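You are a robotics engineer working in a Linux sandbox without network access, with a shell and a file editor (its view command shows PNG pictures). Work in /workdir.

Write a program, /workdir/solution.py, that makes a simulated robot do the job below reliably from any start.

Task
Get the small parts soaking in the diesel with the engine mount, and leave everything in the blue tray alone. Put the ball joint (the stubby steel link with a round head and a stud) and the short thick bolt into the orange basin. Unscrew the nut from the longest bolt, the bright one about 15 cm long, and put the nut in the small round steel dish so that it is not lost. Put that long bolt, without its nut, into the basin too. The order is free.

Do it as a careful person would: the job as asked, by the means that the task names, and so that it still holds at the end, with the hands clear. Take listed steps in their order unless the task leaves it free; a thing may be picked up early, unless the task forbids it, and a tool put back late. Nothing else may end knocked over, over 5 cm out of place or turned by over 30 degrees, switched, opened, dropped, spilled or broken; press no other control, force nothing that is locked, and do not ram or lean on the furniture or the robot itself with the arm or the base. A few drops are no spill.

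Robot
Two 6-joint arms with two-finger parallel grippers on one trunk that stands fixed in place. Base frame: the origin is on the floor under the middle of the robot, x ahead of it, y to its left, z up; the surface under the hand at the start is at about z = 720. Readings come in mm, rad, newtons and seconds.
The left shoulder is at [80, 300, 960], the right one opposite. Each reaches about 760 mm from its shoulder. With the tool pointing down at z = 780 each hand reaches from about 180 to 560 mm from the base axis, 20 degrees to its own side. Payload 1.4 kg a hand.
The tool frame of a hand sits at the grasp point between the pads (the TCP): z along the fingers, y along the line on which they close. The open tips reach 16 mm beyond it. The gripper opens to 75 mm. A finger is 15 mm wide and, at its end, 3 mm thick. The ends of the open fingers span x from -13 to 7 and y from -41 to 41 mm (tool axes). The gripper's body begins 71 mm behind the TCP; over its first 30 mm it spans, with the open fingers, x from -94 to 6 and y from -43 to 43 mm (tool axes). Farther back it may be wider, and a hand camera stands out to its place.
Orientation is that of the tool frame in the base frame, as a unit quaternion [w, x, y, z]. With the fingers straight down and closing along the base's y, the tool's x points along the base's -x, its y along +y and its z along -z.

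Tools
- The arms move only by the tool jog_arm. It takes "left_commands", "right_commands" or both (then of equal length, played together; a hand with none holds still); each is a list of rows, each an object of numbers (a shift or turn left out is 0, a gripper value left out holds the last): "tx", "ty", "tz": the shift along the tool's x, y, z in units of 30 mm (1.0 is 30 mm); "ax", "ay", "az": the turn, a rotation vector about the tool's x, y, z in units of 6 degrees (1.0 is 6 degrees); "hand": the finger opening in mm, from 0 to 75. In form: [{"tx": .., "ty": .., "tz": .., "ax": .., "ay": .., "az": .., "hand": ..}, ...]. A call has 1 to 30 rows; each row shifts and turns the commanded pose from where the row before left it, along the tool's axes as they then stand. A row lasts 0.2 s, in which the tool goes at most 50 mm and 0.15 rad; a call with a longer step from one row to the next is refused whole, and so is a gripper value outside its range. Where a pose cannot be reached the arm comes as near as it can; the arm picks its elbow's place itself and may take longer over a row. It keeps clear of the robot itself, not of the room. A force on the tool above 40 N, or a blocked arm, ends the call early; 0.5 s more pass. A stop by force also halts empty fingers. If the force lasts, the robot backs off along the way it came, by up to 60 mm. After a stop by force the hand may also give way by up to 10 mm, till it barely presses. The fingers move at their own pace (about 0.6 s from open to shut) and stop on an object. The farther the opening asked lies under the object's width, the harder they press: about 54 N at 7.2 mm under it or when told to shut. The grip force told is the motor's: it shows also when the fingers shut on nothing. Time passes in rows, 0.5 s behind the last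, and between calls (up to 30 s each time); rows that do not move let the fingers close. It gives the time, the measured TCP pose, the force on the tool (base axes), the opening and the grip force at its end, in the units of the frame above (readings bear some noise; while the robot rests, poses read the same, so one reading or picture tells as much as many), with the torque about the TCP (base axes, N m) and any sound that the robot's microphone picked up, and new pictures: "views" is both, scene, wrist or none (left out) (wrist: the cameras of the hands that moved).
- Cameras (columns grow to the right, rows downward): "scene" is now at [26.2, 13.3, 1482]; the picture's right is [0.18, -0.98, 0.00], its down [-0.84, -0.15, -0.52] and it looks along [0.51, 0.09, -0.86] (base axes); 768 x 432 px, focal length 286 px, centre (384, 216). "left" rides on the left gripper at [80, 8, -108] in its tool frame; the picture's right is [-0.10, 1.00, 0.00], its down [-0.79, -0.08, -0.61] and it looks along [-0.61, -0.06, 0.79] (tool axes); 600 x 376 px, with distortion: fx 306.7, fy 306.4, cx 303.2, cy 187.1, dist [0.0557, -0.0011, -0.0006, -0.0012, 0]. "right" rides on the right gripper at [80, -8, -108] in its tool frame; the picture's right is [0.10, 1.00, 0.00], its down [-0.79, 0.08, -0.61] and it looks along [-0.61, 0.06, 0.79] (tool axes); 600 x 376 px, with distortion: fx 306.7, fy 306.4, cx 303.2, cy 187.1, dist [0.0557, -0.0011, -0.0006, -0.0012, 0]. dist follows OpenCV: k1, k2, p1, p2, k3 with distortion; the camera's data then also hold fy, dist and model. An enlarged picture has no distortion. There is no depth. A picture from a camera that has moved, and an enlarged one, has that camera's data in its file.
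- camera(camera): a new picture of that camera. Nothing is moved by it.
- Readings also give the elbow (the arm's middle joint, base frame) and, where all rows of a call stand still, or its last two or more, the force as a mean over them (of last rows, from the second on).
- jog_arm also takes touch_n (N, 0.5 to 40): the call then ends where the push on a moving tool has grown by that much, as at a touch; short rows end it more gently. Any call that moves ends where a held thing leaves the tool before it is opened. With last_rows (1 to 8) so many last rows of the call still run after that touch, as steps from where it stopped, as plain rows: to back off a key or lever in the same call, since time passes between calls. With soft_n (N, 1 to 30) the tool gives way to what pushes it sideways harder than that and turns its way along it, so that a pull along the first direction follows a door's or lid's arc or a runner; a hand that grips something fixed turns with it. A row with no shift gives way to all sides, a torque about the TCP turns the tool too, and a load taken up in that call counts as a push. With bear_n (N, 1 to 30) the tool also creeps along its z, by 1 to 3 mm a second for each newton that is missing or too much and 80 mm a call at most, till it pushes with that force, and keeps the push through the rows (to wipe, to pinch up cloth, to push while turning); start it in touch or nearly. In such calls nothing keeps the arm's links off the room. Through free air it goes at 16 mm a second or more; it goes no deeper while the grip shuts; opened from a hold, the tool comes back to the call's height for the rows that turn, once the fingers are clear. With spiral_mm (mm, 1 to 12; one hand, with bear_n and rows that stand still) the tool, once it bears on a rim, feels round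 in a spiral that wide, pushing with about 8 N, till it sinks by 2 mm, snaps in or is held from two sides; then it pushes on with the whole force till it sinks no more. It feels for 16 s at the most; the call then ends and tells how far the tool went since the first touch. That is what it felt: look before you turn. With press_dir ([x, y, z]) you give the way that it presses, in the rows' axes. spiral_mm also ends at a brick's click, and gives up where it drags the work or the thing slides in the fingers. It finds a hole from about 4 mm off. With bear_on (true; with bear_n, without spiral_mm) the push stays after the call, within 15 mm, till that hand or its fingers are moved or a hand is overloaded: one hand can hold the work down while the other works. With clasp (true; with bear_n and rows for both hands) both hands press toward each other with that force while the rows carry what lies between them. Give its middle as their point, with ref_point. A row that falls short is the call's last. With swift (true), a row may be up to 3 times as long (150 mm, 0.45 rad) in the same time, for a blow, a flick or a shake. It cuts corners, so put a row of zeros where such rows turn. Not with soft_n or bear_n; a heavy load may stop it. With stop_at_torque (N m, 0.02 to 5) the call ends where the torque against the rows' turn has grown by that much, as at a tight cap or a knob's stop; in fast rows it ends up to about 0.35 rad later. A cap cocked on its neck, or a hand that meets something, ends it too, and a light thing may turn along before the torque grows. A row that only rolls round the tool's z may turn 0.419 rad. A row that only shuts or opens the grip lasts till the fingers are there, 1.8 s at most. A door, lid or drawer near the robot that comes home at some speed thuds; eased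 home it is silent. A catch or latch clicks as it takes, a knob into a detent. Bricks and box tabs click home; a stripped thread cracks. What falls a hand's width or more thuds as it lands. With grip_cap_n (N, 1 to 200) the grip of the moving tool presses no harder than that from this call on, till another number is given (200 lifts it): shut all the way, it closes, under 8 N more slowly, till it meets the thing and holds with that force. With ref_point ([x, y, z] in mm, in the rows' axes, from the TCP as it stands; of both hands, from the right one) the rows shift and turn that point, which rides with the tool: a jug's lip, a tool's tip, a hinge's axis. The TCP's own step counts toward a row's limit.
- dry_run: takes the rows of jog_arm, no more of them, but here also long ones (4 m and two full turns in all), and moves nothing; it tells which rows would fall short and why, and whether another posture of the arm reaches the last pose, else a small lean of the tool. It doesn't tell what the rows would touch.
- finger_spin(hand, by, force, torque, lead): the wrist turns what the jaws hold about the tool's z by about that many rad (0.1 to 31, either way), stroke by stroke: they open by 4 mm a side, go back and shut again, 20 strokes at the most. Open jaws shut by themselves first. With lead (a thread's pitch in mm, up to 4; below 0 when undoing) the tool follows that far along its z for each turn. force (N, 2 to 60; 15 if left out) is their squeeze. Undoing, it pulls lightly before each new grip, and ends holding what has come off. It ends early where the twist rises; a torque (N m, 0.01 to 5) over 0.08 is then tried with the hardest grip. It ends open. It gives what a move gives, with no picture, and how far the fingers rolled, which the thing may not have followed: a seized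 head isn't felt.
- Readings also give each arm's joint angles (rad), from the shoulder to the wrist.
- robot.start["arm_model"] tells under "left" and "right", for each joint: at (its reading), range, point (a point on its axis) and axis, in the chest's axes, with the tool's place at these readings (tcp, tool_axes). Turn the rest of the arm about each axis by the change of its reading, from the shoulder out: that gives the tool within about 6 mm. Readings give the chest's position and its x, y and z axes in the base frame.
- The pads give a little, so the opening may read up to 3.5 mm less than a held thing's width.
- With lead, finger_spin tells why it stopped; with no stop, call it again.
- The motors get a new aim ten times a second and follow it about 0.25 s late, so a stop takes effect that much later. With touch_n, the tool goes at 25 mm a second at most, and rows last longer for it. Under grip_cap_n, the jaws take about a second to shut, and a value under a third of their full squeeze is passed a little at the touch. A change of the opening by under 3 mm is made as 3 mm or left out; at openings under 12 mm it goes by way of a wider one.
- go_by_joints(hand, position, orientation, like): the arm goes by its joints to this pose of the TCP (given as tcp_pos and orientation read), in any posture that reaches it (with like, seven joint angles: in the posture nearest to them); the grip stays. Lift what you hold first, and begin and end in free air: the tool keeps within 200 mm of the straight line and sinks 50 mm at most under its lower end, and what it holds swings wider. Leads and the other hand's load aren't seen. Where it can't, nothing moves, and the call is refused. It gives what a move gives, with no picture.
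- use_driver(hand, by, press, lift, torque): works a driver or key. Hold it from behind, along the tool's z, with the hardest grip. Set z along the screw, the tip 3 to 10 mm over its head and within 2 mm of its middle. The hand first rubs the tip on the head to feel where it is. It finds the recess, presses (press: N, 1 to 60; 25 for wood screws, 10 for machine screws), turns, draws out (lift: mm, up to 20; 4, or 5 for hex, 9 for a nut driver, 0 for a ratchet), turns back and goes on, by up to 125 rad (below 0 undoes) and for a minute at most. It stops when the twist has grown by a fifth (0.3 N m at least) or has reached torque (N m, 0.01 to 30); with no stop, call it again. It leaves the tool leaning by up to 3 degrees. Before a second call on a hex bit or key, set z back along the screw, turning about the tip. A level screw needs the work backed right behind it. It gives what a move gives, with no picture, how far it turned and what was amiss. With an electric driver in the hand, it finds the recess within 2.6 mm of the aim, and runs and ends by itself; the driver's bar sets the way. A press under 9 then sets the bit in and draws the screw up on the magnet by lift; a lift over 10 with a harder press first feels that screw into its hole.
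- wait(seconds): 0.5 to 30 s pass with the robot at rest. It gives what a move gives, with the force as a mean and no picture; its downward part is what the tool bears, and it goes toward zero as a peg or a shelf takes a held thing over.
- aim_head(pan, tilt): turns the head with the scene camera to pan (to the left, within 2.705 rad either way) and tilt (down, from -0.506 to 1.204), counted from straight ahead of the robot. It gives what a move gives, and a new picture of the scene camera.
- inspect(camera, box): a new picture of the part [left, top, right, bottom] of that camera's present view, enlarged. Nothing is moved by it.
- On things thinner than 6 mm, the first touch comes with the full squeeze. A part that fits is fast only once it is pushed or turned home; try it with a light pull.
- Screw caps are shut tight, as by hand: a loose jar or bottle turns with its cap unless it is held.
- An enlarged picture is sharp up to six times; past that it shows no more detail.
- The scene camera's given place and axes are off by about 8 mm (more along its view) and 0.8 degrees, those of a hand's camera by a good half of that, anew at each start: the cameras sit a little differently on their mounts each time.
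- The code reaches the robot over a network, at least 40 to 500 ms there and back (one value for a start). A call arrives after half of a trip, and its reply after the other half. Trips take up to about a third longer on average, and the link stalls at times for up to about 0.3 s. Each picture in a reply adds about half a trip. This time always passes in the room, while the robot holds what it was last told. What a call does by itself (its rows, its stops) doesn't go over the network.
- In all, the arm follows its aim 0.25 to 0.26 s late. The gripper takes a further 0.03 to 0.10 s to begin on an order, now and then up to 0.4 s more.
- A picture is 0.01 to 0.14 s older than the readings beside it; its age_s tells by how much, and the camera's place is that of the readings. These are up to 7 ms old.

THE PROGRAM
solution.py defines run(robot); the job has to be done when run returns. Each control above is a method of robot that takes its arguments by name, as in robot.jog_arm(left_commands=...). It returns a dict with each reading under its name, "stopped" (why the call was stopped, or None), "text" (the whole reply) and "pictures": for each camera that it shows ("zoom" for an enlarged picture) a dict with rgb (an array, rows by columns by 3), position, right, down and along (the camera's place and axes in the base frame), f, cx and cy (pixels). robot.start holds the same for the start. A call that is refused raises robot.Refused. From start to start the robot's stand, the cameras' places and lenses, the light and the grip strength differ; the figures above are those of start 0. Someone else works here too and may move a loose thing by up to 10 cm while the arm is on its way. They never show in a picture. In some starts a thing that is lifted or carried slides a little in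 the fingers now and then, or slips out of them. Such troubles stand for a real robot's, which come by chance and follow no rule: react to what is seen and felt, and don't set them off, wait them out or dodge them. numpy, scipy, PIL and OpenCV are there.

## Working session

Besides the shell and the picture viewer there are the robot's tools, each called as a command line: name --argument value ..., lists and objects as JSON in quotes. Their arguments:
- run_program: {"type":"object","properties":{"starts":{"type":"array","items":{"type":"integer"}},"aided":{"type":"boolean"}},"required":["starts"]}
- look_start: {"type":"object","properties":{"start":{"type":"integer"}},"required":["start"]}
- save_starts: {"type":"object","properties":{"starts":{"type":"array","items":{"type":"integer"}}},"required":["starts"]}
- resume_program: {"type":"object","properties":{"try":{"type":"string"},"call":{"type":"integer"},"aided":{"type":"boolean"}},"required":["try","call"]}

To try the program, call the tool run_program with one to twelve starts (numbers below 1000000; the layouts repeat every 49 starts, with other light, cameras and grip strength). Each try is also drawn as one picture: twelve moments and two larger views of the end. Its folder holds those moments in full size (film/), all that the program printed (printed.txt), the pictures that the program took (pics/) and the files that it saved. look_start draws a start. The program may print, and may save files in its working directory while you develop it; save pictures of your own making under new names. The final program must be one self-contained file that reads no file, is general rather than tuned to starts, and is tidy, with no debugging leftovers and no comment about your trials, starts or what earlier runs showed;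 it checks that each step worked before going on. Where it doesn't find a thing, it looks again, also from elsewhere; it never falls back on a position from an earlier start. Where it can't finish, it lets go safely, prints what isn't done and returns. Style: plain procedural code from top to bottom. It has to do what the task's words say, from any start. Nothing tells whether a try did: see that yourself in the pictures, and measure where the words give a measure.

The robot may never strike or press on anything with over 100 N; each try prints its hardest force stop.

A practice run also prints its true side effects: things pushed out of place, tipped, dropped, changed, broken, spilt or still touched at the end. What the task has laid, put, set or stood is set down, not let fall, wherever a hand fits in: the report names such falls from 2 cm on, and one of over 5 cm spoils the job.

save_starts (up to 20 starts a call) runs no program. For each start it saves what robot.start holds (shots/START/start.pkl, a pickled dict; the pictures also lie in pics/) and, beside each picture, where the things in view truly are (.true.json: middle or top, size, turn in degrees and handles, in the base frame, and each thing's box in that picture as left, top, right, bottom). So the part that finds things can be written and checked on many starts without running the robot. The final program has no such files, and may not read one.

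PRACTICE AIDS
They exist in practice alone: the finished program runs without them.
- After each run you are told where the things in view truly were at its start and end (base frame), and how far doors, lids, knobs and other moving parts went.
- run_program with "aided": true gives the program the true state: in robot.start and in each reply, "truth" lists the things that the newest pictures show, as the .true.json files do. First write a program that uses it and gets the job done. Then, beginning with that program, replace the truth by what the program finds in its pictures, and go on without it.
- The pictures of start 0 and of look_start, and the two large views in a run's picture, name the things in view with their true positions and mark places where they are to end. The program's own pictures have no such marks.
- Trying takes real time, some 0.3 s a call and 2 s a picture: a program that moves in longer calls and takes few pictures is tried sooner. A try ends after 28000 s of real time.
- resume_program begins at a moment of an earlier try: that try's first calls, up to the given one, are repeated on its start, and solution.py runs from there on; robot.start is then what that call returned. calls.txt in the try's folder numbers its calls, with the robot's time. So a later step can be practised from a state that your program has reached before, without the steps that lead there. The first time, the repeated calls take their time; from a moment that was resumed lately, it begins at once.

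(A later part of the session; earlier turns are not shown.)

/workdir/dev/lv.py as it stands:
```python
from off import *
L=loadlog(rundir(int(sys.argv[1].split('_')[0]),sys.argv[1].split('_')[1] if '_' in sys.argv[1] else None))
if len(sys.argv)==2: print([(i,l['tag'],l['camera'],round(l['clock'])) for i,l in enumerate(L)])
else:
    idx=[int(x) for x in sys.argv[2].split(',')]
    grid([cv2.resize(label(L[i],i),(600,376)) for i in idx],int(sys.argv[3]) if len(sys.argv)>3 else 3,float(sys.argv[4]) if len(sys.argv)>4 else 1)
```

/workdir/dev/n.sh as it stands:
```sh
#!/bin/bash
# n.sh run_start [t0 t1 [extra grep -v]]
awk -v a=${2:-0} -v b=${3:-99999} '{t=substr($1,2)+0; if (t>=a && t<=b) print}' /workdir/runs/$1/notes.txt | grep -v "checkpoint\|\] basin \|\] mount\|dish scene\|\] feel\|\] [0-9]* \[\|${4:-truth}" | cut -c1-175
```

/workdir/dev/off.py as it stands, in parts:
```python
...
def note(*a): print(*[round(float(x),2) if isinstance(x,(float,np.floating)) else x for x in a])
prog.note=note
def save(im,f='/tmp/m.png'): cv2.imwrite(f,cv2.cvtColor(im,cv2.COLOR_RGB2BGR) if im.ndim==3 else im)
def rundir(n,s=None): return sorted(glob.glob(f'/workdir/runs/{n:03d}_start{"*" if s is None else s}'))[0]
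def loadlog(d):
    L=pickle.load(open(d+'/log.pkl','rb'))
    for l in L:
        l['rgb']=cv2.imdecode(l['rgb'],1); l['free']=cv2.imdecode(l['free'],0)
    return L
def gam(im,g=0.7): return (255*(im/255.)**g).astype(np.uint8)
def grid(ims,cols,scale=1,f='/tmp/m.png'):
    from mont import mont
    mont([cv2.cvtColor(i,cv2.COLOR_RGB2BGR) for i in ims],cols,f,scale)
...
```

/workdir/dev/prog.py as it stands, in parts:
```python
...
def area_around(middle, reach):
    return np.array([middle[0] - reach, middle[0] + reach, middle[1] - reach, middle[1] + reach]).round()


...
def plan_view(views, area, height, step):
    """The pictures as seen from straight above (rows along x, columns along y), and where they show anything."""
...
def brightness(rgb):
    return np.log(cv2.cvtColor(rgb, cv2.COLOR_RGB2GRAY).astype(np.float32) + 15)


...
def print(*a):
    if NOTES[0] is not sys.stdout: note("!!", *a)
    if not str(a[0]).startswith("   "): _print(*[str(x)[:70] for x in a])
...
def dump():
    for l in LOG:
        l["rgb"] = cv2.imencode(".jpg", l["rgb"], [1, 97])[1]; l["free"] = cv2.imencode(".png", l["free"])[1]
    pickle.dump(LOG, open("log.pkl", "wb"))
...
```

View /workdir/start0/pics/000_scene.png

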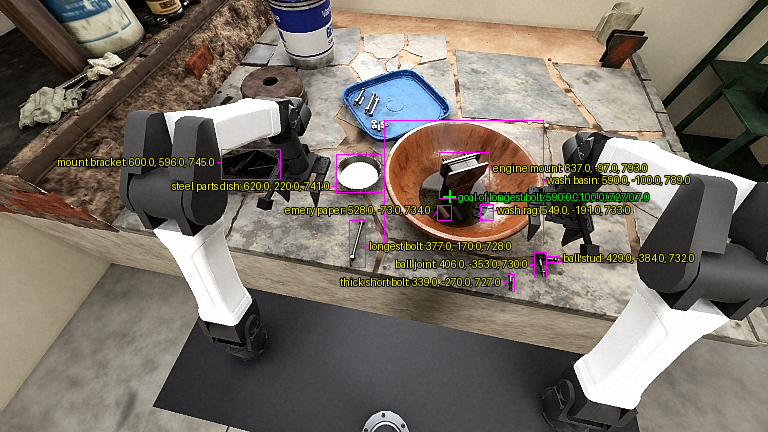

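```bash
cd /workdir; ls runs/020_start9; python3 dev/lv.py 20_9; dev/n.sh 020_start9 0 99999 "zzz" | tail -n 100
```

```text
S_s249.pkl
S_s260.pkl
S_s278.pkl
S_s289.pkl
S_s298.pkl
S_s317.pkl
S_s333.pkl
S_s344.pkl
S_s363.pkl
S_s381.pkl
S_s406.pkl
S_s436.pkl
S_s465.pkl
S_s70.pkl
S_s86.pkl
calls.txt
film
film.png
log.pkl
notes.txt
pics
printed.txt
solution.py
[(0, 'find_basin', 'scene', 7), (1, 'find_basin', 'scene', 7), (2, 'fi
[578]    truth bolt nut [464.0, 259.0, 961.0] 16.0
[581]    truth bolt nut [463.0, 262.0, 974.0] 16.0
[583] off after 39
[583]    truth bolt nut [457.0, 267.0, 999.0] 16.0
[584] release left nut gap 15 middle [719.  271.  741.8] axis [-0.64  0.03 -0.77] z [ 0.77 -0.03 -0.64] away [-0.77  0.03  0.64]
[584]    truth bolt nut [652.0, 278.0, 806.0] -72.0
[584]    truth bolt nut [1061.0, 320.0, 732.0] -94.0
[603]    truth bolt nut [654.0, 275.0, 803.0] -72.0
[603]    truth bolt nut [1061.0, 320.0, 732.0] -94.0
[604]    truth bolt nut [653.0, 275.0, 801.0] -72.0
[605]    truth bolt nut [1061.0, 320.0, 732.0] -94.0
[605] dish left [721 267] 0.39
[605]    truth bolt nut [711.0, 272.0, 750.0] -72.0
[605]    truth bolt nut [1061.0, 320.0, 732.0] -94.0
[605]    truth bolt nut [1103.0, 374.0, 732.0] -97.0
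[608]    truth bolt nut [711.0, 272.0, 748.0] -72.0
[608]    truth bolt nut [1061.0, 320.0, 732.0] -94.0
[608]    truth bolt nut [1103.0, 374.0, 732.0] -97.0
[609]    truth bolt nut [724.0, 272.0, 746.0] -72.0
[609]    truth bolt nut [1061.0, 320.0, 732.0] -94.0
[609]    truth bolt nut [1103.0, 374.0, 732.0] -97.0
[610]    truth bolt nut [724.0, 271.0, 746.0] -72.0
[610]    truth bolt nut [1061.0, 320.0, 732.0] -94.0
[610]    truth bolt nut [1103.0, 374.0, 732.0] -97.0
[612]    truth bolt nut [725.0, 271.0, 746.0] -72.0
[612]    truth bolt nut [1061.0, 320.0, 732.0] -94.0
[612]    truth bolt nut [1103.0, 374.0, 732.0] -97.0
[613] at release [-4.39  0.35 -5.95]
[613]    truth bolt nut [732.0, 271.0, 738.0] -62.0
[613]    truth bolt nut [1061.0, 320.0, 732.0] -94.0
[613]    truth bolt nut [1103.0, 374.0, 732.0] -97.0
[614]    truth longest bolt [490.0, 244.0, 878.0] -149.0
[614]    truth bolt nut [731.0, 272.0, 738.0] -61.0
[614]    truth bolt nut [1061.0, 320.0, 732.0] -94.0
[617]    truth bolt nut [731.0, 272.0, 738.0] -61.0
[622] release right bare bolt gap 13.07 middle [668.92 -78.17 746.65] axis [ 0.41 -0.91 -0.03] z [ 0.44  0.23 -0.87] away [-0.44 -0.23  0.87]
[622]    truth longest bolt [575.0, -16.0, 974.0] -168.0
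[634]    truth longest bolt [629.0, -95.0, 830.0] -169.0
[637]    truth longest bolt [629.0, -99.0, 814.0] -176.0
[638]    truth longest bolt [666.0, -84.0, 748.0] -176.0
[643]    truth longest bolt [660.0, -84.0, 739.0] -178.0
[644]    truth longest bolt [660.0, -84.0, 741.0] -180.0
[646]    truth longest bolt [673.0, -80.0, 752.0] -178.0
[648]    truth longest bolt [670.0, -81.0, 742.0] -178.0
[649]    truth longest bolt [671.0, -79.0, 738.0] -173.0
[650] at release [-2.17 -1.67  0.31]
[650]    truth longest bolt [670.0, -80.0, 734.0] -162.0
[662] nut score 0.34 at [388. 202. 725.] yaw 40.0 roll 0 next 0.34
[662] dark in dish 0.81
[662] bare bolt score 0.35 at [389. 236. 727.] yaw 89.33 roll 0 next 0.35
[662] new in basin 7764
[662] ball joint score 0.61 at [ 527. -302.  731.] yaw 183.33 roll 0 next 0.54
[662] grasp right ball joint 20.2 [ 0.21  0.01 -0.98]
[735] ball joint score 0.57 at [ 524. -300.  731.] yaw 190.0 roll 0 next 0
[742] at grasp [1.37 0.29 0.52]
[744] gripped ball joint 17.6 [ 0.19 -0.    0.55]
[744]    truth ball joint [502.0, -302.0, 735.0] -93.0
[745] release right ball joint gap 15 middle [ 655.77 -105.39  749.27] axis [ 0.48 -0.84  0.26] z [ 0.31  0.14 -0.94] away [-0.31 -0.14  0.94]
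[745]    truth ball joint [582.0, -238.0, 926.0] 0.0
[762]    truth ball joint [615.0, -129.0, 822.0] 28.0
[764]    truth ball joint [618.0, -128.0, 824.0] 28.0
[766]    truth ball joint [619.0, -126.0, 824.0] 28.0
[767]    truth ball joint [618.0, -126.0, 821.0] 28.0
[768]    truth ball joint [617.0, -125.0, 825.0] 28.0
[769]    truth ball joint [643.0, -115.0, 768.0] 28.0
[772]    truth ball joint [644.0, -114.0, 758.0] 28.0
[774]    truth ball joint [642.0, -114.0, 754.0] 28.0
[775]    truth ball joint [646.0, -113.0, 743.0] 28.0
[777] at release [-0.34 -1.3  -0.14]
[777]    truth ball joint [647.0, -114.0, 736.0] 27.0
[791] ball joint score 0.25 at [ 540. -365.  731.] yaw 266.67 roll 0 next 0.19
[791] new in basin 4073
[791] short bolt score 0.88 at [ 440. -220.  727.] yaw 176.67 roll 0 next 0.51
[791] grasp right short bolt 18.4 [ 0.41 -0.02 -0.91]
[835]    truth thick short bolt [483.0, -158.0, 727.0] -94.0
[840]    truth thick short bolt [497.0, -139.0, 727.0] -94.0
[843] short bolt score 0.37 at [ 488. -149.  727.] yaw 160.0 roll 0 next 0
[843] !! the short bolt is not where it was
[852] short bolt score 0.51 at [ 503. -163.  727.] yaw 270.0 roll 0 next 0.48
[852] grasp right short bolt -2.34 [ 0.33  0.74 -0.58]
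[873] short bolt score 0.61 at [ 495. -153.  727.] yaw 293.33 roll 0 next 0
[873] !! the short bolt is not where it was
[884] grasp right short bolt -2.34 [ 0.33  0.74 -0.58]
[896] short bolt score 0.59 at [ 495. -153.  727.] yaw 293.33 roll 0 next 0
[905] at grasp [-0.17  3.87 -3.35]
[909] !! the right hand missed the short bolt
[918] grasp right short bolt -2.34 [ 0.33  0.74 -0.58]
[934] short bolt score 0.56 at [ 507. -189.  727.] yaw 266.67 roll 0 next 0
[946] at grasp [ 1.43  4.64 -3.02]
[949] !! the right hand missed the short bolt
[959] grasp right short bolt -2.34 [ 0.33  0.74 -0.58]
[976] short bolt score 0.56 at [ 506. -179.  727.] yaw 266.67 roll 0 next 0
[986] !!    STOPPED jog_arm stopped in row 2 (right hand): the force on the tool passed its limit at 40 N (the readings are from after the stop); the commanded pose is now the
[987] !! the right hand was stopped: stopped in row 2 (right hand): the force on the tool passed its limit at 40 N (the readings are from after the stop); the commanded pose i
[996] grasp right short bolt -2.34 [ 0.33  0.74 -0.58]
[1010] short bolt score 0.59 at [ 496. -154.  727.] yaw 293.33 roll 0 next 0
[1017] at grasp [-0.19  3.66 -3.46]
[1021] !! the right hand missed the short bolt
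[1030] !! Not done: short bolt
[1030] !! real 2558 cpu 218
```

```bash
cd /workdir; for s in 11 5 8 10 13; do echo == $s; dev/n.sh 020_start$s 0 99999 "truth [^t]" | awk '/short bolt score/{f=1} f' | head -n 40; done
```

```text
== 11
[888] short bolt score 0.87 at [ 389. -220.  727.] yaw 176.67 roll 0 next 0.5
[888] grasp right short bolt 18.4 [ 0.41 -0.02 -0.91]
[930]    truth thick short bolt [439.0, -233.0, 727.0] -90.0
[935] short bolt score 0.61 at [ 435. -232.  727.] yaw 176.67 roll 0 next 0
[935] !! the short bolt is not where it was
[942] short bolt score 0.8 at [ 439. -233.  727.] yaw 176.67 roll 0 next 0.52
[942] grasp right short bolt 10.28 [ 0.59  0.11 -0.8 ]
[964] short bolt score 0.58 at [ 433. -233.  727.] yaw 180.0 roll 0 next 0
[974] at grasp [ 6.05  0.88 -0.18]
[974]    truth thick short bolt [440.0, -237.0, 727.0] -96.0
[974] !!    STOPPED jog_arm stopped in row 1 (right hand): the force on the tool passed its limit at 40 N (the readings are from after the stop); the commanded pose is now the
[975] !! the right hand was stopped: stopped in row 1 (right hand): the force on the tool passed its limit at 40 N (the readings are from after the stop); the commanded pose i
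[983] short bolt score 0.8 at [ 440. -237.  727.] yaw 170.0 roll 0 next 0.5
[983] grasp right short bolt 12.28 [ 0.6   0.04 -0.8 ]
[1003] short bolt score 0.66 at [ 435. -237.  727.] yaw 176.67 roll 0 next 0
[1012] at grasp [ 2.96  0.93 -0.25]
[1012]    truth thick short bolt [442.0, -238.0, 727.0] -101.0
[1012] !!    STOPPED jog_arm stopped in row 1 (right hand): the force on the tool passed its limit at 40 N (the readings are from after the stop); the commanded pose is now th
[1013] !! the right hand was stopped: stopped in row 1 (right hand): the force on the tool passed its limit at 40 N (the readings are from after the stop); the commanded pose 
[1022] short bolt score 0.78 at [ 442. -238.  727.] yaw 166.67 roll 0 next 0.5
[1022] grasp right short bolt 12.2 [ 0.28  0.28 -0.92]
[1039] short bolt score 0.7 at [ 442. -236.  727.] yaw 176.67 roll 0 next 0
[1045] at grasp [ 0.17  2.76 -3.18]
[1045]    truth thick short bolt [443.0, -240.0, 727.0] -106.0
[1047] gripped short bolt 7.8 [-2.86  0.01  0.32]
[1047]    truth thick short bolt [442.0, -239.0, 734.0] -106.0
[1048] release right short bolt gap 15 middle [ 647.82 -136.96  737.66] axis [-0.48  0.84 -0.26] z [ 0.51 -0.21 -0.83] away [-0.51  0.21  0.83]
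[1048]    truth thick short bolt [605.0, -112.0, 811.0] -150.0
[1063]    truth thick short bolt [600.0, -116.0, 807.0] -150.0
[1064]    truth thick short bolt [599.0, -116.0, 804.0] -150.0
[1066]    truth thick short bolt [599.0, -117.0, 809.0] -150.0
[1067]    truth thick short bolt [641.0, -130.0, 759.0] -150.0
[1070]    truth thick short bolt [642.0, -129.0, 750.0] -150.0
[1073]    truth thick short bolt [637.0, -133.0, 742.0] -150.0
[1074]    truth thick short bolt [642.0, -133.0, 736.0] -150.0
[1075] at release [ 2.99 -0.33  0.12]
[1075]    truth thick short bolt [644.0, -125.0, 733.0] -142.0
[1078]    truth thick short bolt [642.0, -125.0, 733.0] -138.0
[1088] short bolt score 0.51 at [ 459. -237.  727.] yaw 100.0 roll 0 next 0.43
[1088] grasp right short bolt 17.5 [-0.09  0.49 -0.87]
== 5
[985] short bolt score 0.88 at [ 389. -220.  727.] yaw 176.67 roll 0 next 0.52
[985] grasp right short bolt 18.4 [ 0.41 -0.02 -0.91]
[1028]    truth thick short bolt [411.0, -273.0, 727.0] -94.0
[1032]    truth thick short bolt [426.0, -309.0, 727.0] -92.0
[1034] short bolt score 0.69 at [ 422. -306.  727.] yaw 173.33 roll 0 next 0
[1034] !! the short bolt is not where it was
[1043] short bolt score 0.81 at [ 427. -309.  727.] yaw 173.33 roll 0 next 0.54
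[1043] grasp right short bolt 22.0 [ 0.  0. -1.]
[1063] short bolt score 0.81 at [ 427. -309.  727.] yaw 180.0 roll 0 next 0
[1068] at grasp [-0.49  0.59 -0.38]
[1069] gripped short bolt 8.1 [-0.18  0.31 -1.82]
[1069]    truth thick short bolt [425.0, -308.0, 734.0] -96.0
[1071] release right short bolt gap 15 middle [ 647.82 -135.96  740.24] axis [ 0.48 -0.84  0.26] z [ 0.42 -0.04 -0.91] away [-0.42  0.04  0.91]
[1071]    truth thick short bolt [548.0, -247.0, 940.0] 22.0
[1089]    truth thick short bolt [606.0, -138.0, 814.0] 35.0
[1091]    truth thick short bolt [611.0, -133.0, 818.0] 35.0
[1092]    truth thick short bolt [641.0, -131.0, 748.0] 36.0
[1096]    truth thick short bolt [642.0, -134.0, 749.0] 36.0
[1097]    truth thick short bolt [648.0, -134.0, 741.0] 36.0
[1099] at release [-1.6  -0.92 -2.82]
[1099]    truth thick short bolt [651.0, -133.0, 735.0] 30.0
[1112] new in basin 3833
[1112] !! Not done: bare bolt
[1112] !! real 2662 cpu 236
== 8
[926] short bolt score 0.86 at [ 339. -220.  727.] yaw 176.67 roll 0 next 0.5
[926] grasp right short bolt 18.4 [ 0.41 -0.02 -0.91]
[966]    truth thick short bolt [381.0, -251.0, 727.0] -88.0
[972]    truth thick short bolt [383.0, -252.0, 727.0] -88.0
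[973] short bolt score 0.47 at [ 376. -251.  727.] yaw 180.0 roll 0 next 0
[973] !! the short bolt is not where it was
[980] short bolt score 0.86 at [ 383. -252.  727.] yaw 176.67 roll 0 next 0.53
[980] grasp right short bolt 16.6 [ 0.59 -0.03 -0.81]
[1000] short bolt score 0.69 at [ 380. -252.  727.] yaw 180.0 roll 0 next 0
[1005] at grasp [ 1.92 -0.37 -0.62]
[1005]    truth thick short bolt [384.0, -250.0, 727.0] -94.0
[1006] gripped short bolt 7.6 [-0.4  -0.89 -1.48]
[1006]    truth thick short bolt [384.0, -250.0, 742.0] -93.0
[1008] release right short bolt gap 15 middle [ 597.82 -135.96  742.22] axis [-0.71  0.71 -0.  ] z [ 0.61 -0.22 -0.76] away [-0.33  0.12  0.94]
[1008]    truth thick short bolt [564.0, -126.0, 823.0] -135.0
[1022]    truth thick short bolt [569.0, -123.0, 826.0] -135.0
[1023]    truth thick short bolt [593.0, -129.0, 754.0] -135.0
[1025]    truth thick short bolt [597.0, -128.0, 755.0] -134.0
[1028]    truth thick short bolt [591.0, -131.0, 749.0] -135.0
[1028]    truth thick short bolt [589.0, -132.0, 748.0] -135.0
[1030]    truth thick short bolt [593.0, -134.0, 740.0] -135.0
[1031]    truth thick short bolt [597.0, -133.0, 740.0] -135.0
[1032] at release [-0.56  0.51  0.14]
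[1032]    truth thick short bolt [593.0, -133.0, 734.0] -117.0
[1043] short bolt score 0.23 at [ 380. -280.  727.] yaw 276.67 roll 0 next 0.21
[1043] new in basin 4812
[1043] !! Not done: bare bolt
[1043] !! real 2575 cpu 253
== 10
[959] short bolt score 0.85 at [ 389. -270.  727.] yaw 176.67 roll 0 next 0.51
[959] grasp right short bolt 18.4 [ 0.41 -0.02 -0.91]
[1009] short bolt score 0.74 at [ 386. -270.  727.] yaw 180.0 roll 0 next 0
[1009]    truth thick short bolt [443.0, -304.0, 727.0] -88.0
[1015] at grasp [ 0.25  0.73 -0.34]
[1018] !! the right hand missed the short bolt
[1025] short bolt score 0.81 at [ 444. -304.  727.] yaw 176.67 roll 0 next 0.51
[1025] grasp right short bolt 14.91 [ 0.59 -0.03 -0.81]
[1048] short bolt score 0.63 at [ 438. -303.  727.] yaw 180.0 roll 0 next 0
[1053] at grasp [-0.77 -0.25 -0.47]
[1053]    truth thick short bolt [444.0, -302.0, 727.0] -93.0
[1055] gripped short bolt 7.8 [-1.17 -0.16  0.03]
[1055]    truth thick short bolt [444.0, -302.0, 742.0] -93.0
[1056] release right short bolt gap 15 middle [ 648.82 -186.96  742.77] axis [-0.71  0.71 -0.  ] z [ 0.61 -0.22 -0.76] away [-0.33  0.12  0.94]
[1056]    truth thick short bolt [616.0, -178.0, 823.0] -136.0
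[1071]    truth thick short bolt [618.0, -178.0, 824.0] -135.0
[1072]    truth thick short bolt [643.0, -182.0, 752.0] -135.0
[1075]    truth thick short bolt [646.0, -184.0, 740.0] -135.0
[1077] at release [ 0.61 -0.35 -0.49]
[1077]    truth thick short bolt [646.0, -183.0, 735.0] -132.0
[1087] short bolt score 0.49 at [ 461. -292.  727.] yaw 103.33 roll 0 next 0.37
[1087] grasp right short bolt 17.5 [-0.12  0.49 -0.87]
[1109] short bolt score 0.61 at [ 460. -245.  727.] yaw 93.33 roll 0 next 0
[1109] !! the short bolt is not where it was
[1115] grasp right short bolt 17.5 [-0.12  0.49 -0.87]
[1125] short bolt score 0.62 at [ 460. -243.  727.] yaw 93.33 roll 0 next 0
[1136] at grasp [-2.26  1.34 -2.94]
[1140] !! the right hand missed the short bolt
[1147] grasp right short bolt 17.5 [-0.12  0.49 -0.87]
[1158] short bolt score 0.62 at [ 460. -243.  727.] yaw 96.67 roll 0 next 0
[1166] at grasp [-1.67  2.88 -2.74]
[1169] !! the right hand missed the short bolt
[1176] grasp right short bolt 17.5 [-0.12  0.49 -0.87]
[1189] short bolt score 0.63 at [ 461. -243.  727.] yaw 96.67 roll 0 next 0
[1196] at grasp [-1.58  1.77 -2.64]
[1200] !! the right hand missed the short bolt
[1207] grasp right short bolt 17.5 [-0.12  0.49 -0.87]
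[1218] short bolt score 0.63 at [ 460. -243.  727.] yaw 96.67 roll 0 next 0
[1229] at grasp [-1.87  1.04 -2.83]
[1233] !! the right hand missed the short bolt
== 13
[967] short bolt score 0.88 at [ 389. -170.  727.] yaw 176.67 roll 0 next 0.48
[967] grasp right short bolt 18.4 [ 0.41 -0.02 -0.91]
[1009]    truth thick short bolt [404.0, -232.0, 727.0] -92.0
[1019] short bolt score 0.85 at [ 401. -229.  727.] yaw 170.0 roll 0 next 0
[1019] !! the short bolt is not where it was
[1027] short bolt score 0.89 at [ 404. -231.  727.] yaw 173.33 roll 0 next 0.56
[1027] grasp right short bolt 22.0 [ 0.  0. -1.]
[1046] short bolt score 0.91 at [ 404. -231.  727.] yaw 176.67 roll 0 next 0
[1055] at grasp [-1.37 -0.2  -0.76]
[1056] gripped short bolt 8.3 [ 0.43 -0.01 -0.89]
[1056]    truth thick short bolt [401.0, -233.0, 738.0] -97.0
[1058] release right short bolt gap 15 middle [648.82 -86.96 741.39] axis [ 0.48 -0.84  0.26] z [ 0.55  0.06 -0.84] away [-0.55 -0.06  0.84]
[1058]    truth thick short bolt [536.0, -220.0, 915.0] 14.0
[1074]    truth thick short bolt [593.0, -95.0, 809.0] 38.0
[1077]    truth thick short bolt [599.0, -92.0, 813.0] 38.0
[1078]    truth thick short bolt [643.0, -83.0, 755.0] 38.0
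[1082]    truth thick short bolt [642.0, -87.0, 750.0] 38.0
[1083]    truth thick short bolt [648.0, -86.0, 740.0] 38.0
[1084] at release [0.06 0.11 0.34]
[1084]    truth thick short bolt [651.0, -84.0, 735.0] 34.0
[1099] short bolt score 0.3 at [ 434. -252.  727.] yaw 270.0 roll 0 next 0.28
[1099] new in basin 6777
[1099] !! Not done: bare bolt
[1099] !! real 2592 cpu 255
```

```bash
cd /workdir; tail -n 30 runs/020_start11/calls.txt | cut -c1-260
```

```text
613 1131.9 s camera
614 1132.1 s camera
615 1133.9 s jog_arm
616 1137.8 s jog_arm
617 1137.8 s camera
618 1138.1 s inspect
619 1138.5 s inspect
620 1138.8 s inspect
621 1139.0 s inspect
622 1139.1 s inspect
623 1139.3 s inspect
624 1139.5 s inspect
625 1139.6 s inspect
626 1141.8 s jog_arm
627 1145.8 s jog_arm
628 1145.9 s camera
629 1147.8 s jog_arm
630 1148.8 s jog_arm
631 1149.8 s jog_arm
632 1150.8 s jog_arm
633 1151.8 s jog_arm
634 1153.4 s jog_arm
635 1154.4 s jog_arm
636 1155.4 s jog_arm
637 1156.8 s jog_arm
638 1158.6 s jog_arm
639 1158.7 s camera
640 1158.8 s camera
641 1159.0 s camera
642 1163.1 s jog_arm
```

```bash
cd /workdir; grep -h "wash basin\|engine mount" runs/020_start11/notes.txt | tail; grep -h "STOPPED" runs/020_start11/notes.txt | cut -c1-600; grep -h "at grasp\|gripped" runs/020_start*/notes.txt | paste - - | awk '{print}' | cut -c1-120 | head -60
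```

```text
[0]    truth wash basin [640.0, -50.0, 789.0] -90.0
[0]    truth engine mount [687.0, -47.0, 793.0] 120.0
[974] !!    STOPPED jog_arm stopped in row 1 (right hand): the force on the tool passed its limit at 40 N (the readings are from after the stop); the commanded pose is now the measured one
[1012] !!    STOPPED jog_arm stopped in row 1 (right hand): the force on the tool passed its limit at 40 N (the readings are from after the stop); the commanded pose is now the measured one
[149] at grasp [ 0.36 -0.53 -0.46]	[150] gripped long bolt 8.4 [-1.9  -0.16 -0.45]
[688] at grasp [-1.19  0.98 -0.51]	[711] at grasp [ 0.04 -0.2  -0.21]
[742] at grasp [-1.74  1.06  0.07]	[766] at grasp [-0.76 -0.22 -0.18]
[791] at grasp [-0.33 -0.15 -0.41]	[838] at grasp [ 3.92 -0.2   0.02]
[840] gripped ball joint 17.5 [-4.19  1.05 -0.37]	[933] at grasp [ 0.96  0.46 -1.89]
[934] gripped short bolt 8.0 [ 0.46  0.38 -1.8 ]	[152] at grasp [ 2.43 -0.22 -0.67]
[154] gripped long bolt 8.2 [ 2.44 -0.01 -0.74]	[721] at grasp [-0.52  0.46 -1.35]
[755] at grasp [ 0.49 -0.36 -0.27]	[789] at grasp [-0.32 -0.02 -1.25]
[827] at grasp [-0.13  0.66 -0.87]	[865] at grasp [-0.61 -0.55  0.54]
[915] at grasp [-0.08  0.63 -0.44]	[917] gripped ball joint 17.3 [-0.67  0.42 -0.65]
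[1015] at grasp [ 0.25  0.73 -0.34]	[1053] at grasp [-0.77 -0.25 -0.47]
[1055] gripped short bolt 7.8 [-1.17 -0.16  0.03]	[1136] at grasp [-2.26  1.34 -2.94]
[1166] at grasp [-1.67  2.88 -2.74]	[1196] at grasp [-1.58  1.77 -2.64]
[1229] at grasp [-1.87  1.04 -2.83]	[159] at grasp [0.95 0.24 0.23]
[160] gripped long bolt 8.4 [0.05 0.53 0.34]	[682] at grasp [-0.66 -0.1  -1.38]
[711] at grasp [-1.59 -0.21 -0.76]	[738] at grasp [-0.92  0.21 -0.33]
[767] at grasp [-1.49  0.67 -0.55]	[793] at grasp [-0.98  0.32  1.38]
[845] at grasp [ 2.1   0.15 -0.05]	[846] gripped ball joint 17.4 [ 0.22  0.25 -0.13]
[974] at grasp [ 6.05  0.88 -0.18]	[1012] at grasp [ 2.96  0.93 -0.25]
[1045] at grasp [ 0.17  2.76 -3.18]	[1047] gripped short bolt 7.8 [-2.86  0.01  0.32]
[1129] at grasp [-0.84  1.16 -2.61]	[1155] at grasp [-2.62  0.58 -2.61]
[151] at grasp [ 1.31 -0.68 -0.41]	[152] gripped long bolt 8.2 [-1.26 -0.22 -0.52]
[700] at grasp [-0.49 -0.14 -0.7 ]	[727] at grasp [ 0.02  0.46 -0.91]
[754] at grasp [-1.06  1.09  0.06]	[783] at grasp [ 0.13 -0.14 -0.44]
[811] at grasp [-0.28  0.48 -0.  ]	[864] at grasp [ 1.47 -0.15 -0.33]
[865] gripped ball joint 17.2 [ 1.26 -0.05 -0.43]	[964] at grasp [-0.53 -1.   -0.77]
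[966] gripped short bolt 7.8 [-3.2  -1.02 -1.25]	[161] at grasp [ 1.68 -1.16 -0.72]
[162] gripped long bolt 8.3 [ 1.19 -0.95 -0.9 ]	[717] at grasp [-1.74  0.01 -1.8 ]
[757] at grasp [-1.03  0.91 -0.45]	[794] at grasp [-0.14  0.31  0.09]
[832] at grasp [ 1.73 -0.71 -0.28]	[868] at grasp [-1.06  0.41 -0.71]
[928] at grasp [ 0.36 -0.31 -2.82]	[929] gripped ball joint 17.3 [ 0.53 -0.41 -2.5 ]
[1055] at grasp [-1.37 -0.2  -0.76]	[1056] gripped short bolt 8.3 [ 0.43 -0.01 -0.89]
[169] at grasp [ 0.94 -0.26  0.17]	[170] gripped long bolt 8.5 [-0.94  0.43 -0.16]
[724] at grasp [-0.25  0.39 -2.53]	[754] at grasp [-1.24  0.7  -1.89]
[782] at grasp [ 0.05 -0.01  0.25]	[813] at grasp [ 0.27  1.29 -1.87]
[839] at grasp [0.37 1.   0.44]	[893] at grasp [ 1.21  0.07 -0.35]
[894] gripped ball joint 17.4 [ 1.11 -0.13 -0.44]	[992] at grasp [ 0.62 -0.85 -0.6 ]
[994] gripped short bolt 7.8 [ 0.54 -1.35 -0.66]	[178] at grasp [ 1.07 -0.42 -1.62]
[180] gripped long bolt 8.4 [-0.58 -0.12 -1.69]	[792] at grasp [-3.33 -0.42 -6.37]
[794] gripped bare bolt 6.2 [-13.11   6.12 -10.21]	[975] at grasp [ 1.39  0.02 -1.66]
[976] gripped ball joint 17.4 [-0.43 -0.44 -1.7 ]	[1082] at grasp [-0.25 -0.4  -1.58]
[1083] gripped short bolt 7.8 [-2.29 -0.69 -2.03]	[175] at grasp [2.13 0.1  0.23]
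[176] gripped long bolt 8.4 [0.55 0.38 0.16]	[748] at grasp [0.59 0.99 1.02]
[782] at grasp [ 0.48  0.67 -0.7 ]	[816] at grasp [-0.37  0.21 -0.4 ]
[848] at grasp [-0.1   1.6  -1.26]	[882] at grasp [0.98 0.87 0.61]
[940] at grasp [ 0.94  0.08 -0.21]	[941] gripped ball joint 17.3 [-0.57 -0.25 -0.08]
[1068] at grasp [-0.49  0.59 -0.38]	[1069] gripped short bolt 8.1 [-0.18  0.31 -1.82]
[163] at grasp [ 1.23 -0.99 -0.91]	[165] gripped long bolt 8.2 [ 1.05 -1.19 -1.01]
[761] at grasp [ 1.09 -0.71 -0.76]	[795] at grasp [ 0.3  -1.11 -0.64]
[829] at grasp [ 0.6  -1.06 -0.47]	[869] at grasp [-1.86  0.06 -1.65]
[902] at grasp [ 1.11  0.83 -0.85]	[958] at grasp [ 2.9  -0.97 -0.04]
[960] gripped ball joint 17.2 [ 0.57 -0.58 -0.15]	[1059] at grasp [ 0.97  0.02 -0.08]
[1060] gripped short bolt 7.9 [-0.88 -0.28 -0.04]	[186] at grasp [ 1.05 -0.37 -0.59]
[188] gripped long bolt 8.3 [-0.08 -0.28 -1.24]	[261] at grasp [-0.39 -0.   -0.31]
[262] gripped long bolt 8.3 [ 1.2   0.8  -0.29]	[329] at grasp [ 1.01  0.51 -0.72]
[331] gripped long bolt 8.3 [-1.97  0.45 -1.04]	[170] at grasp [ 0.88 -0.01 -2.42]
[172] gripped long bolt 8.3 [ 1.47  0.15 -1.36]	[717] at grasp [-0.01 -0.54  0.34]
[745] at grasp [ 0.96 -0.04 -0.33]	[776] at grasp [ 0.37  0.4  -0.97]
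[803] at grasp [-1.15  1.11 -0.11]	[831] at grasp [ 0.48 -0.53 -0.28]
[884] at grasp [-0.54 -0.31 -0.56]	[886] gripped ball joint 17.0 [-2.5   0.54 -0.7 ]
```

```bash
cd /workdir; dev/n.sh 020_start3 780 1200 "truth bolt nut" | cut -c1-150 | tail -n 75; grep -h "release right" runs/020_start*/notes.txt | sort -k4,5 | cut -c1-170
```

```text
[829]    truth steel parts dish [647.0, 360.0, 874.0] -30.0
[831] !! there is no clear way for the right hand
[846] handover 34.65 [497.24 269.1  855.  ] [0.71 0.71 0.  ] [ 0.41  0.41 -0.82]
[850] !! there is no clear way for the right hand
[869] handover 34.65 [497.24 269.1  855.  ] [0.71 0.71 0.  ] [ 0.41  0.41 -0.82]
[872] !! there is no clear way for the right hand
[884] handover 34.65 [497.24 269.1  855.  ] [0.71 0.71 0.  ] [ 0.41  0.41 -0.82]
[888] !! there is no clear way for the right hand
[902] release left bare bolt gap 15 middle [493.   239.   729.05] axis [-0.71 -0.71 -0.03] z [ 0.02  0.02 -1.  ] away [-0.02 -0.02  1.  ]
[902]    truth steel parts dish [493.0, 320.0, 803.0] 61.0
[909]    truth steel parts dish [485.0, 317.0, 804.0] 62.0
[910]    truth steel parts dish [482.0, 316.0, 800.0] 62.0
[912]    truth steel parts dish [484.0, 316.0, 752.0] 65.0
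[914]    truth steel parts dish [486.0, 316.0, 749.0] 68.0
[915]    truth steel parts dish [488.0, 316.0, 747.0] 70.0
[919]    truth steel parts dish [489.0, 315.0, 744.0] 71.0
[921]    truth steel parts dish [490.0, 315.0, 741.0] 71.0
[924] at release [-9.82  0.6  -8.36]
[924]    truth steel parts dish [496.0, 302.0, 759.0] 69.0
[925]    truth steel parts dish [450.0, 334.0, 741.0] 51.0
[928]    truth steel parts dish [432.0, 391.0, 741.0] 84.0
[931] ball joint score 0.59 at [ 527. -304.  731.] yaw 183.33 roll 0 next 0.53
[931] grasp right ball joint 20.2 [ 0.21  0.01 -0.98]
[964] ball joint score 0.58 at [ 524. -302.  731.] yaw 190.0 roll 0 next 0
[975] at grasp [ 1.39  0.02 -1.66]
[976] gripped ball joint 17.4 [-0.43 -0.44 -1.7 ]
[976]    truth ball joint [504.0, -302.0, 736.0] -94.0
[978] release right ball joint gap 15 middle [ 655.77 -106.39  756.84] axis [-0.26  0.97 -0.  ] z [ 0.53 -0.07 -0.85] away [-0.53  0.07  0.85]
[978]    truth ball joint [605.0, -201.0, 937.0] -167.0
[996]    truth ball joint [616.0, -93.0, 836.0] -174.0
[1000]    truth ball joint [651.0, -95.0, 765.0] -175.0
[1003]    truth ball joint [658.0, -96.0, 769.0] -176.0
[1006]    truth ball joint [665.0, -97.0, 763.0] -176.0
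[1008]    truth ball joint [670.0, -95.0, 761.0] -176.0
[1010] at release [-6.43 -2.13 -2.56]
[1010]    truth ball joint [679.0, -91.0, 734.0] -158.0
[1022] ball joint score 0.26 at [ 540. -367.  731.] yaw 266.67 roll 0 next 0.19
[1022] new in basin 6004
[1022] short bolt score 0.87 at [ 439. -221.  727.] yaw 176.67 roll 0 next 0.5
[1022] grasp right short bolt 18.4 [ 0.41 -0.02 -0.91]
[1071] short bolt score 0.77 at [ 437. -222.  727.] yaw 180.0 roll 0 next 0
[1082] at grasp [-0.25 -0.4  -1.58]
[1082]    truth thick short bolt [439.0, -217.0, 727.0] -93.0
[1083] gripped short bolt 7.8 [-2.29 -0.69 -2.03]
[1083]    truth thick short bolt [439.0, -218.0, 739.0] -93.0
[1085] release right short bolt gap 13.97 middle [ 698.82 -136.96  739.83] axis [-0.25  0.93 -0.26] z [ 0.72 -0.4  -0.57] away [-0.4   0.23  0.89]
[1085]    truth thick short bolt [640.0, -123.0, 882.0] -152.0
[1102]    truth thick short bolt [662.0, -113.0, 817.0] -152.0
[1103]    truth ball joint [680.0, -93.0, 736.0] -159.0
[1103]    truth thick short bolt [697.0, -122.0, 758.0] -152.0
[1107]    truth thick short bolt [700.0, -122.0, 758.0] -152.0
[1112]    truth ball joint [684.0, -92.0, 739.0] -159.0
[1112]    truth thick short bolt [707.0, -120.0, 758.0] -152.0
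[1113]    truth ball joint [686.0, -91.0, 740.0] -159.0
[1113]    truth thick short bolt [711.0, -119.0, 757.0] -152.0
[1115]    truth ball joint [683.0, -92.0, 734.0] -161.0
[1115]    truth thick short bolt [713.0, -119.0, 758.0] -153.0
[1115] !!    STOPPED jog_arm stopped in row 3 (right hand): the arm was blocked; the commanded pose is now the measured one
[1117] !! the right hand was stopped: stopped in row 3 (right hand): the arm was blocked; the commanded pose is now the measured one
[1117]    truth thick short bolt [711.0, -120.0, 756.0] -153.0
[1117]    truth longest bolt [687.0, -68.0, 731.0] -148.0
[1119] release right short bolt gap 13.97 middle [ 698.82 -136.96  739.83] axis [-0.25  0.93 -0.26] z [ 0.72 -0.4  -0.57] away [-0.4   0.23  0.89]
[1119]    truth ball joint [670.0, -95.0, 734.0] -174.0
[1119]    truth thick short bolt [657.0, -115.0, 798.0] -152.0
[1127]    truth thick short bolt [660.0, -113.0, 809.0] -152.0
[1128]    truth thick short bolt [662.0, -112.0, 813.0] -153.0
[1129]    truth thick short bolt [695.0, -124.0, 763.0] -153.0
[1133]    truth thick short bolt [695.0, -126.0, 751.0] -152.0
[1138]    truth ball joint [670.0, -83.0, 734.0] -174.0
[1138]    truth thick short bolt [698.0, -131.0, 735.0] -153.0
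[1139] at release [0.1  0.85 0.29]
[1139]    truth thick short bolt [696.0, -126.0, 734.0] -147.0
[1152] new in basin 8194
[1152] !! Not done: bare bolt
[1152] !! real 2813 cpu 295
[745] release right ball joint gap 15 middle [ 655.77 -105.39  749.27] axis [ 0.48 -0.84  0.26] z [ 0.31  0.14 -0.94] away [-0.31 -0.14  0.94]
[841] release right ball joint gap 14.5 middle [ 553.77 -154.39  743.66] axis [ 0.48 -0.84  0.26] z [ 0.03 -0.05 -1.  ] away [-0.03  0.05  1.  ]
[848] release right ball joint gap 15 middle [ 604.77 -106.39  749.27] axis [ 0.48 -0.84  0.26] z [ 0.31  0.14 -0.94] away [-0.31 -0.14  0.94]
[866] release right ball joint gap 14.5 middle [ 554.77 -156.39  743.66] axis [ 0.48 -0.84  0.26] z [ 0.03 -0.05 -1.  ] away [-0.03  0.05  1.  ]
[887] release right ball joint gap 15 middle [ 554.77 -105.39  749.27] axis [ 0.48 -0.84  0.26] z [ 0.31  0.14 -0.94] away [-0.31 -0.14  0.94]
[895] release right ball joint gap 15 middle [ 553.77 -105.39  743.66] axis [ 0.68 -0.68  0.26] z [ 0.04 -0.04 -1.  ] away [-0.04  0.04  1.  ]
[918] release right ball joint gap 15 middle [ 605.77 -156.39  749.27] axis [ 0.48 -0.84  0.26] z [ 0.31  0.14 -0.94] away [-0.31 -0.14  0.94]
[930] release right ball joint gap 15 middle [605.77 -56.39 749.27] axis [ 0.48 -0.84  0.26] z [ 0.31  0.14 -0.94] away [-0.31 -0.14  0.94]
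[943] release right ball joint gap 15 middle [ 604.77 -105.39  749.27] axis [ 0.48 -0.84  0.26] z [ 0.31  0.14 -0.94] away [-0.31 -0.14  0.94]
[961] release right ball joint gap 14.5 middle [ 554.77 -155.39  743.66] axis [ 0.48 -0.84  0.26] z [ 0.03 -0.05 -1.  ] away [-0.03  0.05  1.  ]
[978] release right ball joint gap 15 middle [ 655.77 -106.39  756.84] axis [-0.26  0.97 -0.  ] z [ 0.53 -0.07 -0.85] away [-0.53  0.07  0.85]
[578] release right bare bolt gap 14.92 middle [617.92 -79.17 741.35] axis [ 0.5  -0.87 -0.03] z [ 0.28  0.2  -0.94] away [-0.28 -0.2   0.94]
[578] release right bare bolt gap 15 middle [ 566.92 -127.17  744.82] axis [ 0.5  -0.87 -0.03] z [ 0.28  0.2  -0.94] away [-0.28 -0.2   0.94]
[592] release right bare bolt gap 15 middle [ 567.92 -129.17  743.26] axis [ 0.5  -0.87 -0.03] z [ 0.28  0.2  -0.94] away [-0.28 -0.2   0.94]
[594] release right bare bolt gap 15 middle [618.92 -29.17 742.58] axis [-0.5   0.87 -0.03] z [ 0.45  0.22 -0.87] away [-0.45 -0.22  0.87]
[603] release right bare bolt gap 15 middle [ 618.92 -129.17  741.81] axis [-0.5   0.87 -0.03] z [ 0.31  0.14 -0.94] away [-0.31 -0.14  0.94]
[607] release right bare bolt gap 15 middle [567.92 -78.17 741.06] axis [ 0.5  -0.87 -0.03] z [ 0.28  0.2  -0.94] away [-0.28 -0.2   0.94]
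[611] release right bare bolt gap 13.73 middle [566.92 -78.17 747.4 ] axis [ 0.5  -0.87 -0.03] z [ 0.28  0.2  -0.94] away [-0.28 -0.2   0.94]
[622] release right bare bolt gap 13.07 middle [668.92 -78.17 746.65] axis [ 0.41 -0.91 -0.03] z [ 0.44  0.23 -0.87] away [-0.44 -0.23  0.87]
[627] release right bare bolt gap 15 middle [617.92 -78.17 743.39] axis [-0.5   0.87 -0.03] z [ 0.31  0.14 -0.94] away [-0.31 -0.14  0.94]
[637] release right bare bolt gap 15 middle [ 567.92 -128.17  742.43] axis [ 0.5  -0.87 -0.03] z [ 0.28  0.2  -0.94] away [-0.28 -0.2   0.94]
[665] release right bare bolt gap 8.63 middle [668.92 -79.17 742.49] axis [-0.41  0.91 -0.03] z [ 0.6   0.24 -0.77] away [-0.6  -0.24  0.77]
[815] release right bare bolt gap 15 middle [618.92 -30.17 741.41] axis [-0.59  0.81 -0.03] z [ 0.3   0.17 -0.94] away [-0.3  -0.17  0.94]
[1008] release right short bolt gap 15 middle [ 597.82 -135.96  742.22] axis [-0.71  0.71 -0.  ] z [ 0.61 -0.22 -0.76] away [-0.33  0.12  0.94]
[1048] release right short bolt gap 15 middle [ 647.82 -136.96  737.66] axis [-0.48  0.84 -0.26] z [ 0.51 -0.21 -0.83] away [-0.51  0.21  0.83]
[1056] release right short bolt gap 15 middle [ 648.82 -186.96  742.77] axis [-0.71  0.71 -0.  ] z [ 0.61 -0.22 -0.76] away [-0.33  0.12  0.94]
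[1058] release right short bolt gap 15 middle [648.82 -86.96 741.39] axis [ 0.48 -0.84  0.26] z [ 0.55  0.06 -0.84] away [-0.55 -0.06  0.84]
[1062] release right short bolt gap 15 middle [ 597.82 -185.96  737.58] axis [-0.48  0.84 -0.26] z [ 0.58 -0.38 -0.72] away [-0.31  0.2   0.93]
[1071] release right short bolt gap 15 middle [ 647.82 -135.96  740.24] axis [ 0.48 -0.84  0.26] z [ 0.42 -0.04 -0.91] away [-0.42  0.04  0.91]
[1085] release right short bolt gap 13.97 middle [ 698.82 -136.96  739.83] axis [-0.25  0.93 -0.26] z [ 0.72 -0.4  -0.57] away [-0.4   0.23  0.89]
[1119] release right short bolt gap 13.97 middle [ 698.82 -136.96  739.83] axis [-0.25  0.93 -0.26] z [ 0.72 -0.4  -0.57] away [-0.4   0.23  0.89]
[935] release right short bolt gap 15 middle [ 596.82 -184.96  740.23] axis [-0.87  0.5  -0.  ] z [ 0.51  0.07 -0.86] away [-0.51 -0.07  0.86]
[967] release right short bolt gap 15 middle [ 597.82 -186.96  738.11] axis [-0.48  0.84 -0.26] z [ 0.58 -0.38 -0.72] away [-0.31  0.2   0.93]
[995] release right short bolt gap 15 middle [ 596.82 -135.96  740.23] axis [-0.87  0.5  -0.  ] z [ 0.51  0.07 -0.86] away [-0.51 -0.07  0.86]
```

```bash
cd /workdir; cat > dev/c1.py <<'E'
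from off import *
import re
def surveys(L):
    out=[];i=0
    while i<len(L):
        if L[i]['tag'] in('survey','<listcomp>') and L[i]['camera']=='scene':
            out.append(L[i:i+6]); i+=6
        else: i+=1
    return out
if __name__=='__main__':
  for s in (9,11,6,10):
    L=loadlog(rundir(20,s)); sv=surveys(L); print(s,[(k,round(t[0]['clock'])) for k,t in enumerate(sv)], L[0]['rgb'].shape, sv[0][0]['rgb'].shape)
E
python3 dev/c1.py; grep -l "slipped" runs/0*/notes.txt; grep -h "truth thick" runs/020_start9/notes.txt
```

```text
9 [(0, 7), (1, 98), (2, 662), (3, 662), (4, 662), (5, 791), (6, 791), (7 (432, 768, 3) (432, 768, 3)
11 [(0, 6), (1, 107), (2, 609), (3, 609), (4, 668), (5, 693), (6, 722), ( (432, 768, 3) (432, 768, 3)
6 [(0, 7), (1, 110), (2, 673), (3, 673), (4, 740), (5, 774), (6, 808), ( (432, 768, 3) (432, 768, 3)
10 [(0, 7), (1, 100), (2, 637), (3, 637), (4, 702), (5, 734), (6, 767), ( (432, 768, 3) (432, 768, 3)
runs/020_start7/notes.txt
[0]    truth thick short bolt [439.0, -220.0, 727.0] -90.0
[835]    truth thick short bolt [483.0, -158.0, 727.0] -94.0
[840]    truth thick short bolt [497.0, -139.0, 727.0] -94.0
```

```bash
cd /workdir; sed -i 's/^prog.note=note/prog.note=note\nfrom builtins import print/' dev/off.py; cat > dev/c1.py <<'E'
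from off import *
def surveys(L):
    out=[];i=0
    while i<len(L):
        if L[i]['tag'] in('survey','<listcomp>') and L[i]['camera']=='scene':
            out.append(L[i:i+6]); i+=6
        else: i+=1
    return out
def pair(s,t0,t1,run=20):
    L=loadlog(rundir(run,s)); sv=surveys(L)
    a=min(sv,key=lambda t:abs(t[0]['clock']-t0)); b=min(sv,key=lambda t:abs(t[0]['clock']-t1))
    return [dict(v,pose=b[0]['pose']) for v in a],b
CASES=[(9,7,852,(497,-139),176),(11,6,942,(439,-233),180),(11,983,1022,(442,-238),169),(11,1022,1088,(442,-238),None),(10,7,1025,(443,-304),182),(8,7,980,(383,-252),182)]
if __name__=='__main__':
  ims=[]; data=[]
  for s,t0,t1,at,yaw in CASES:
    a,b=pair(s,t0,t1); data.append((s,a,b,at,yaw)); area=area_around(at,60)
    o,n=(plan_view(v,area,727,0.5)[0] for v in (a,b))
    d=brightness(n)-brightness(o)
    ims+=[gam(o),gam(n),cv2.cvtColor(np.clip(128+d*100,0,255).astype(np.uint8),cv2.COLOR_GRAY2RGB)]
  pickle.dump(data,open('/tmp/pairs.pkl','wb'))
  grid(ims,6,1)
E
python3 dev/c1.py
```

```text
(no output)
```

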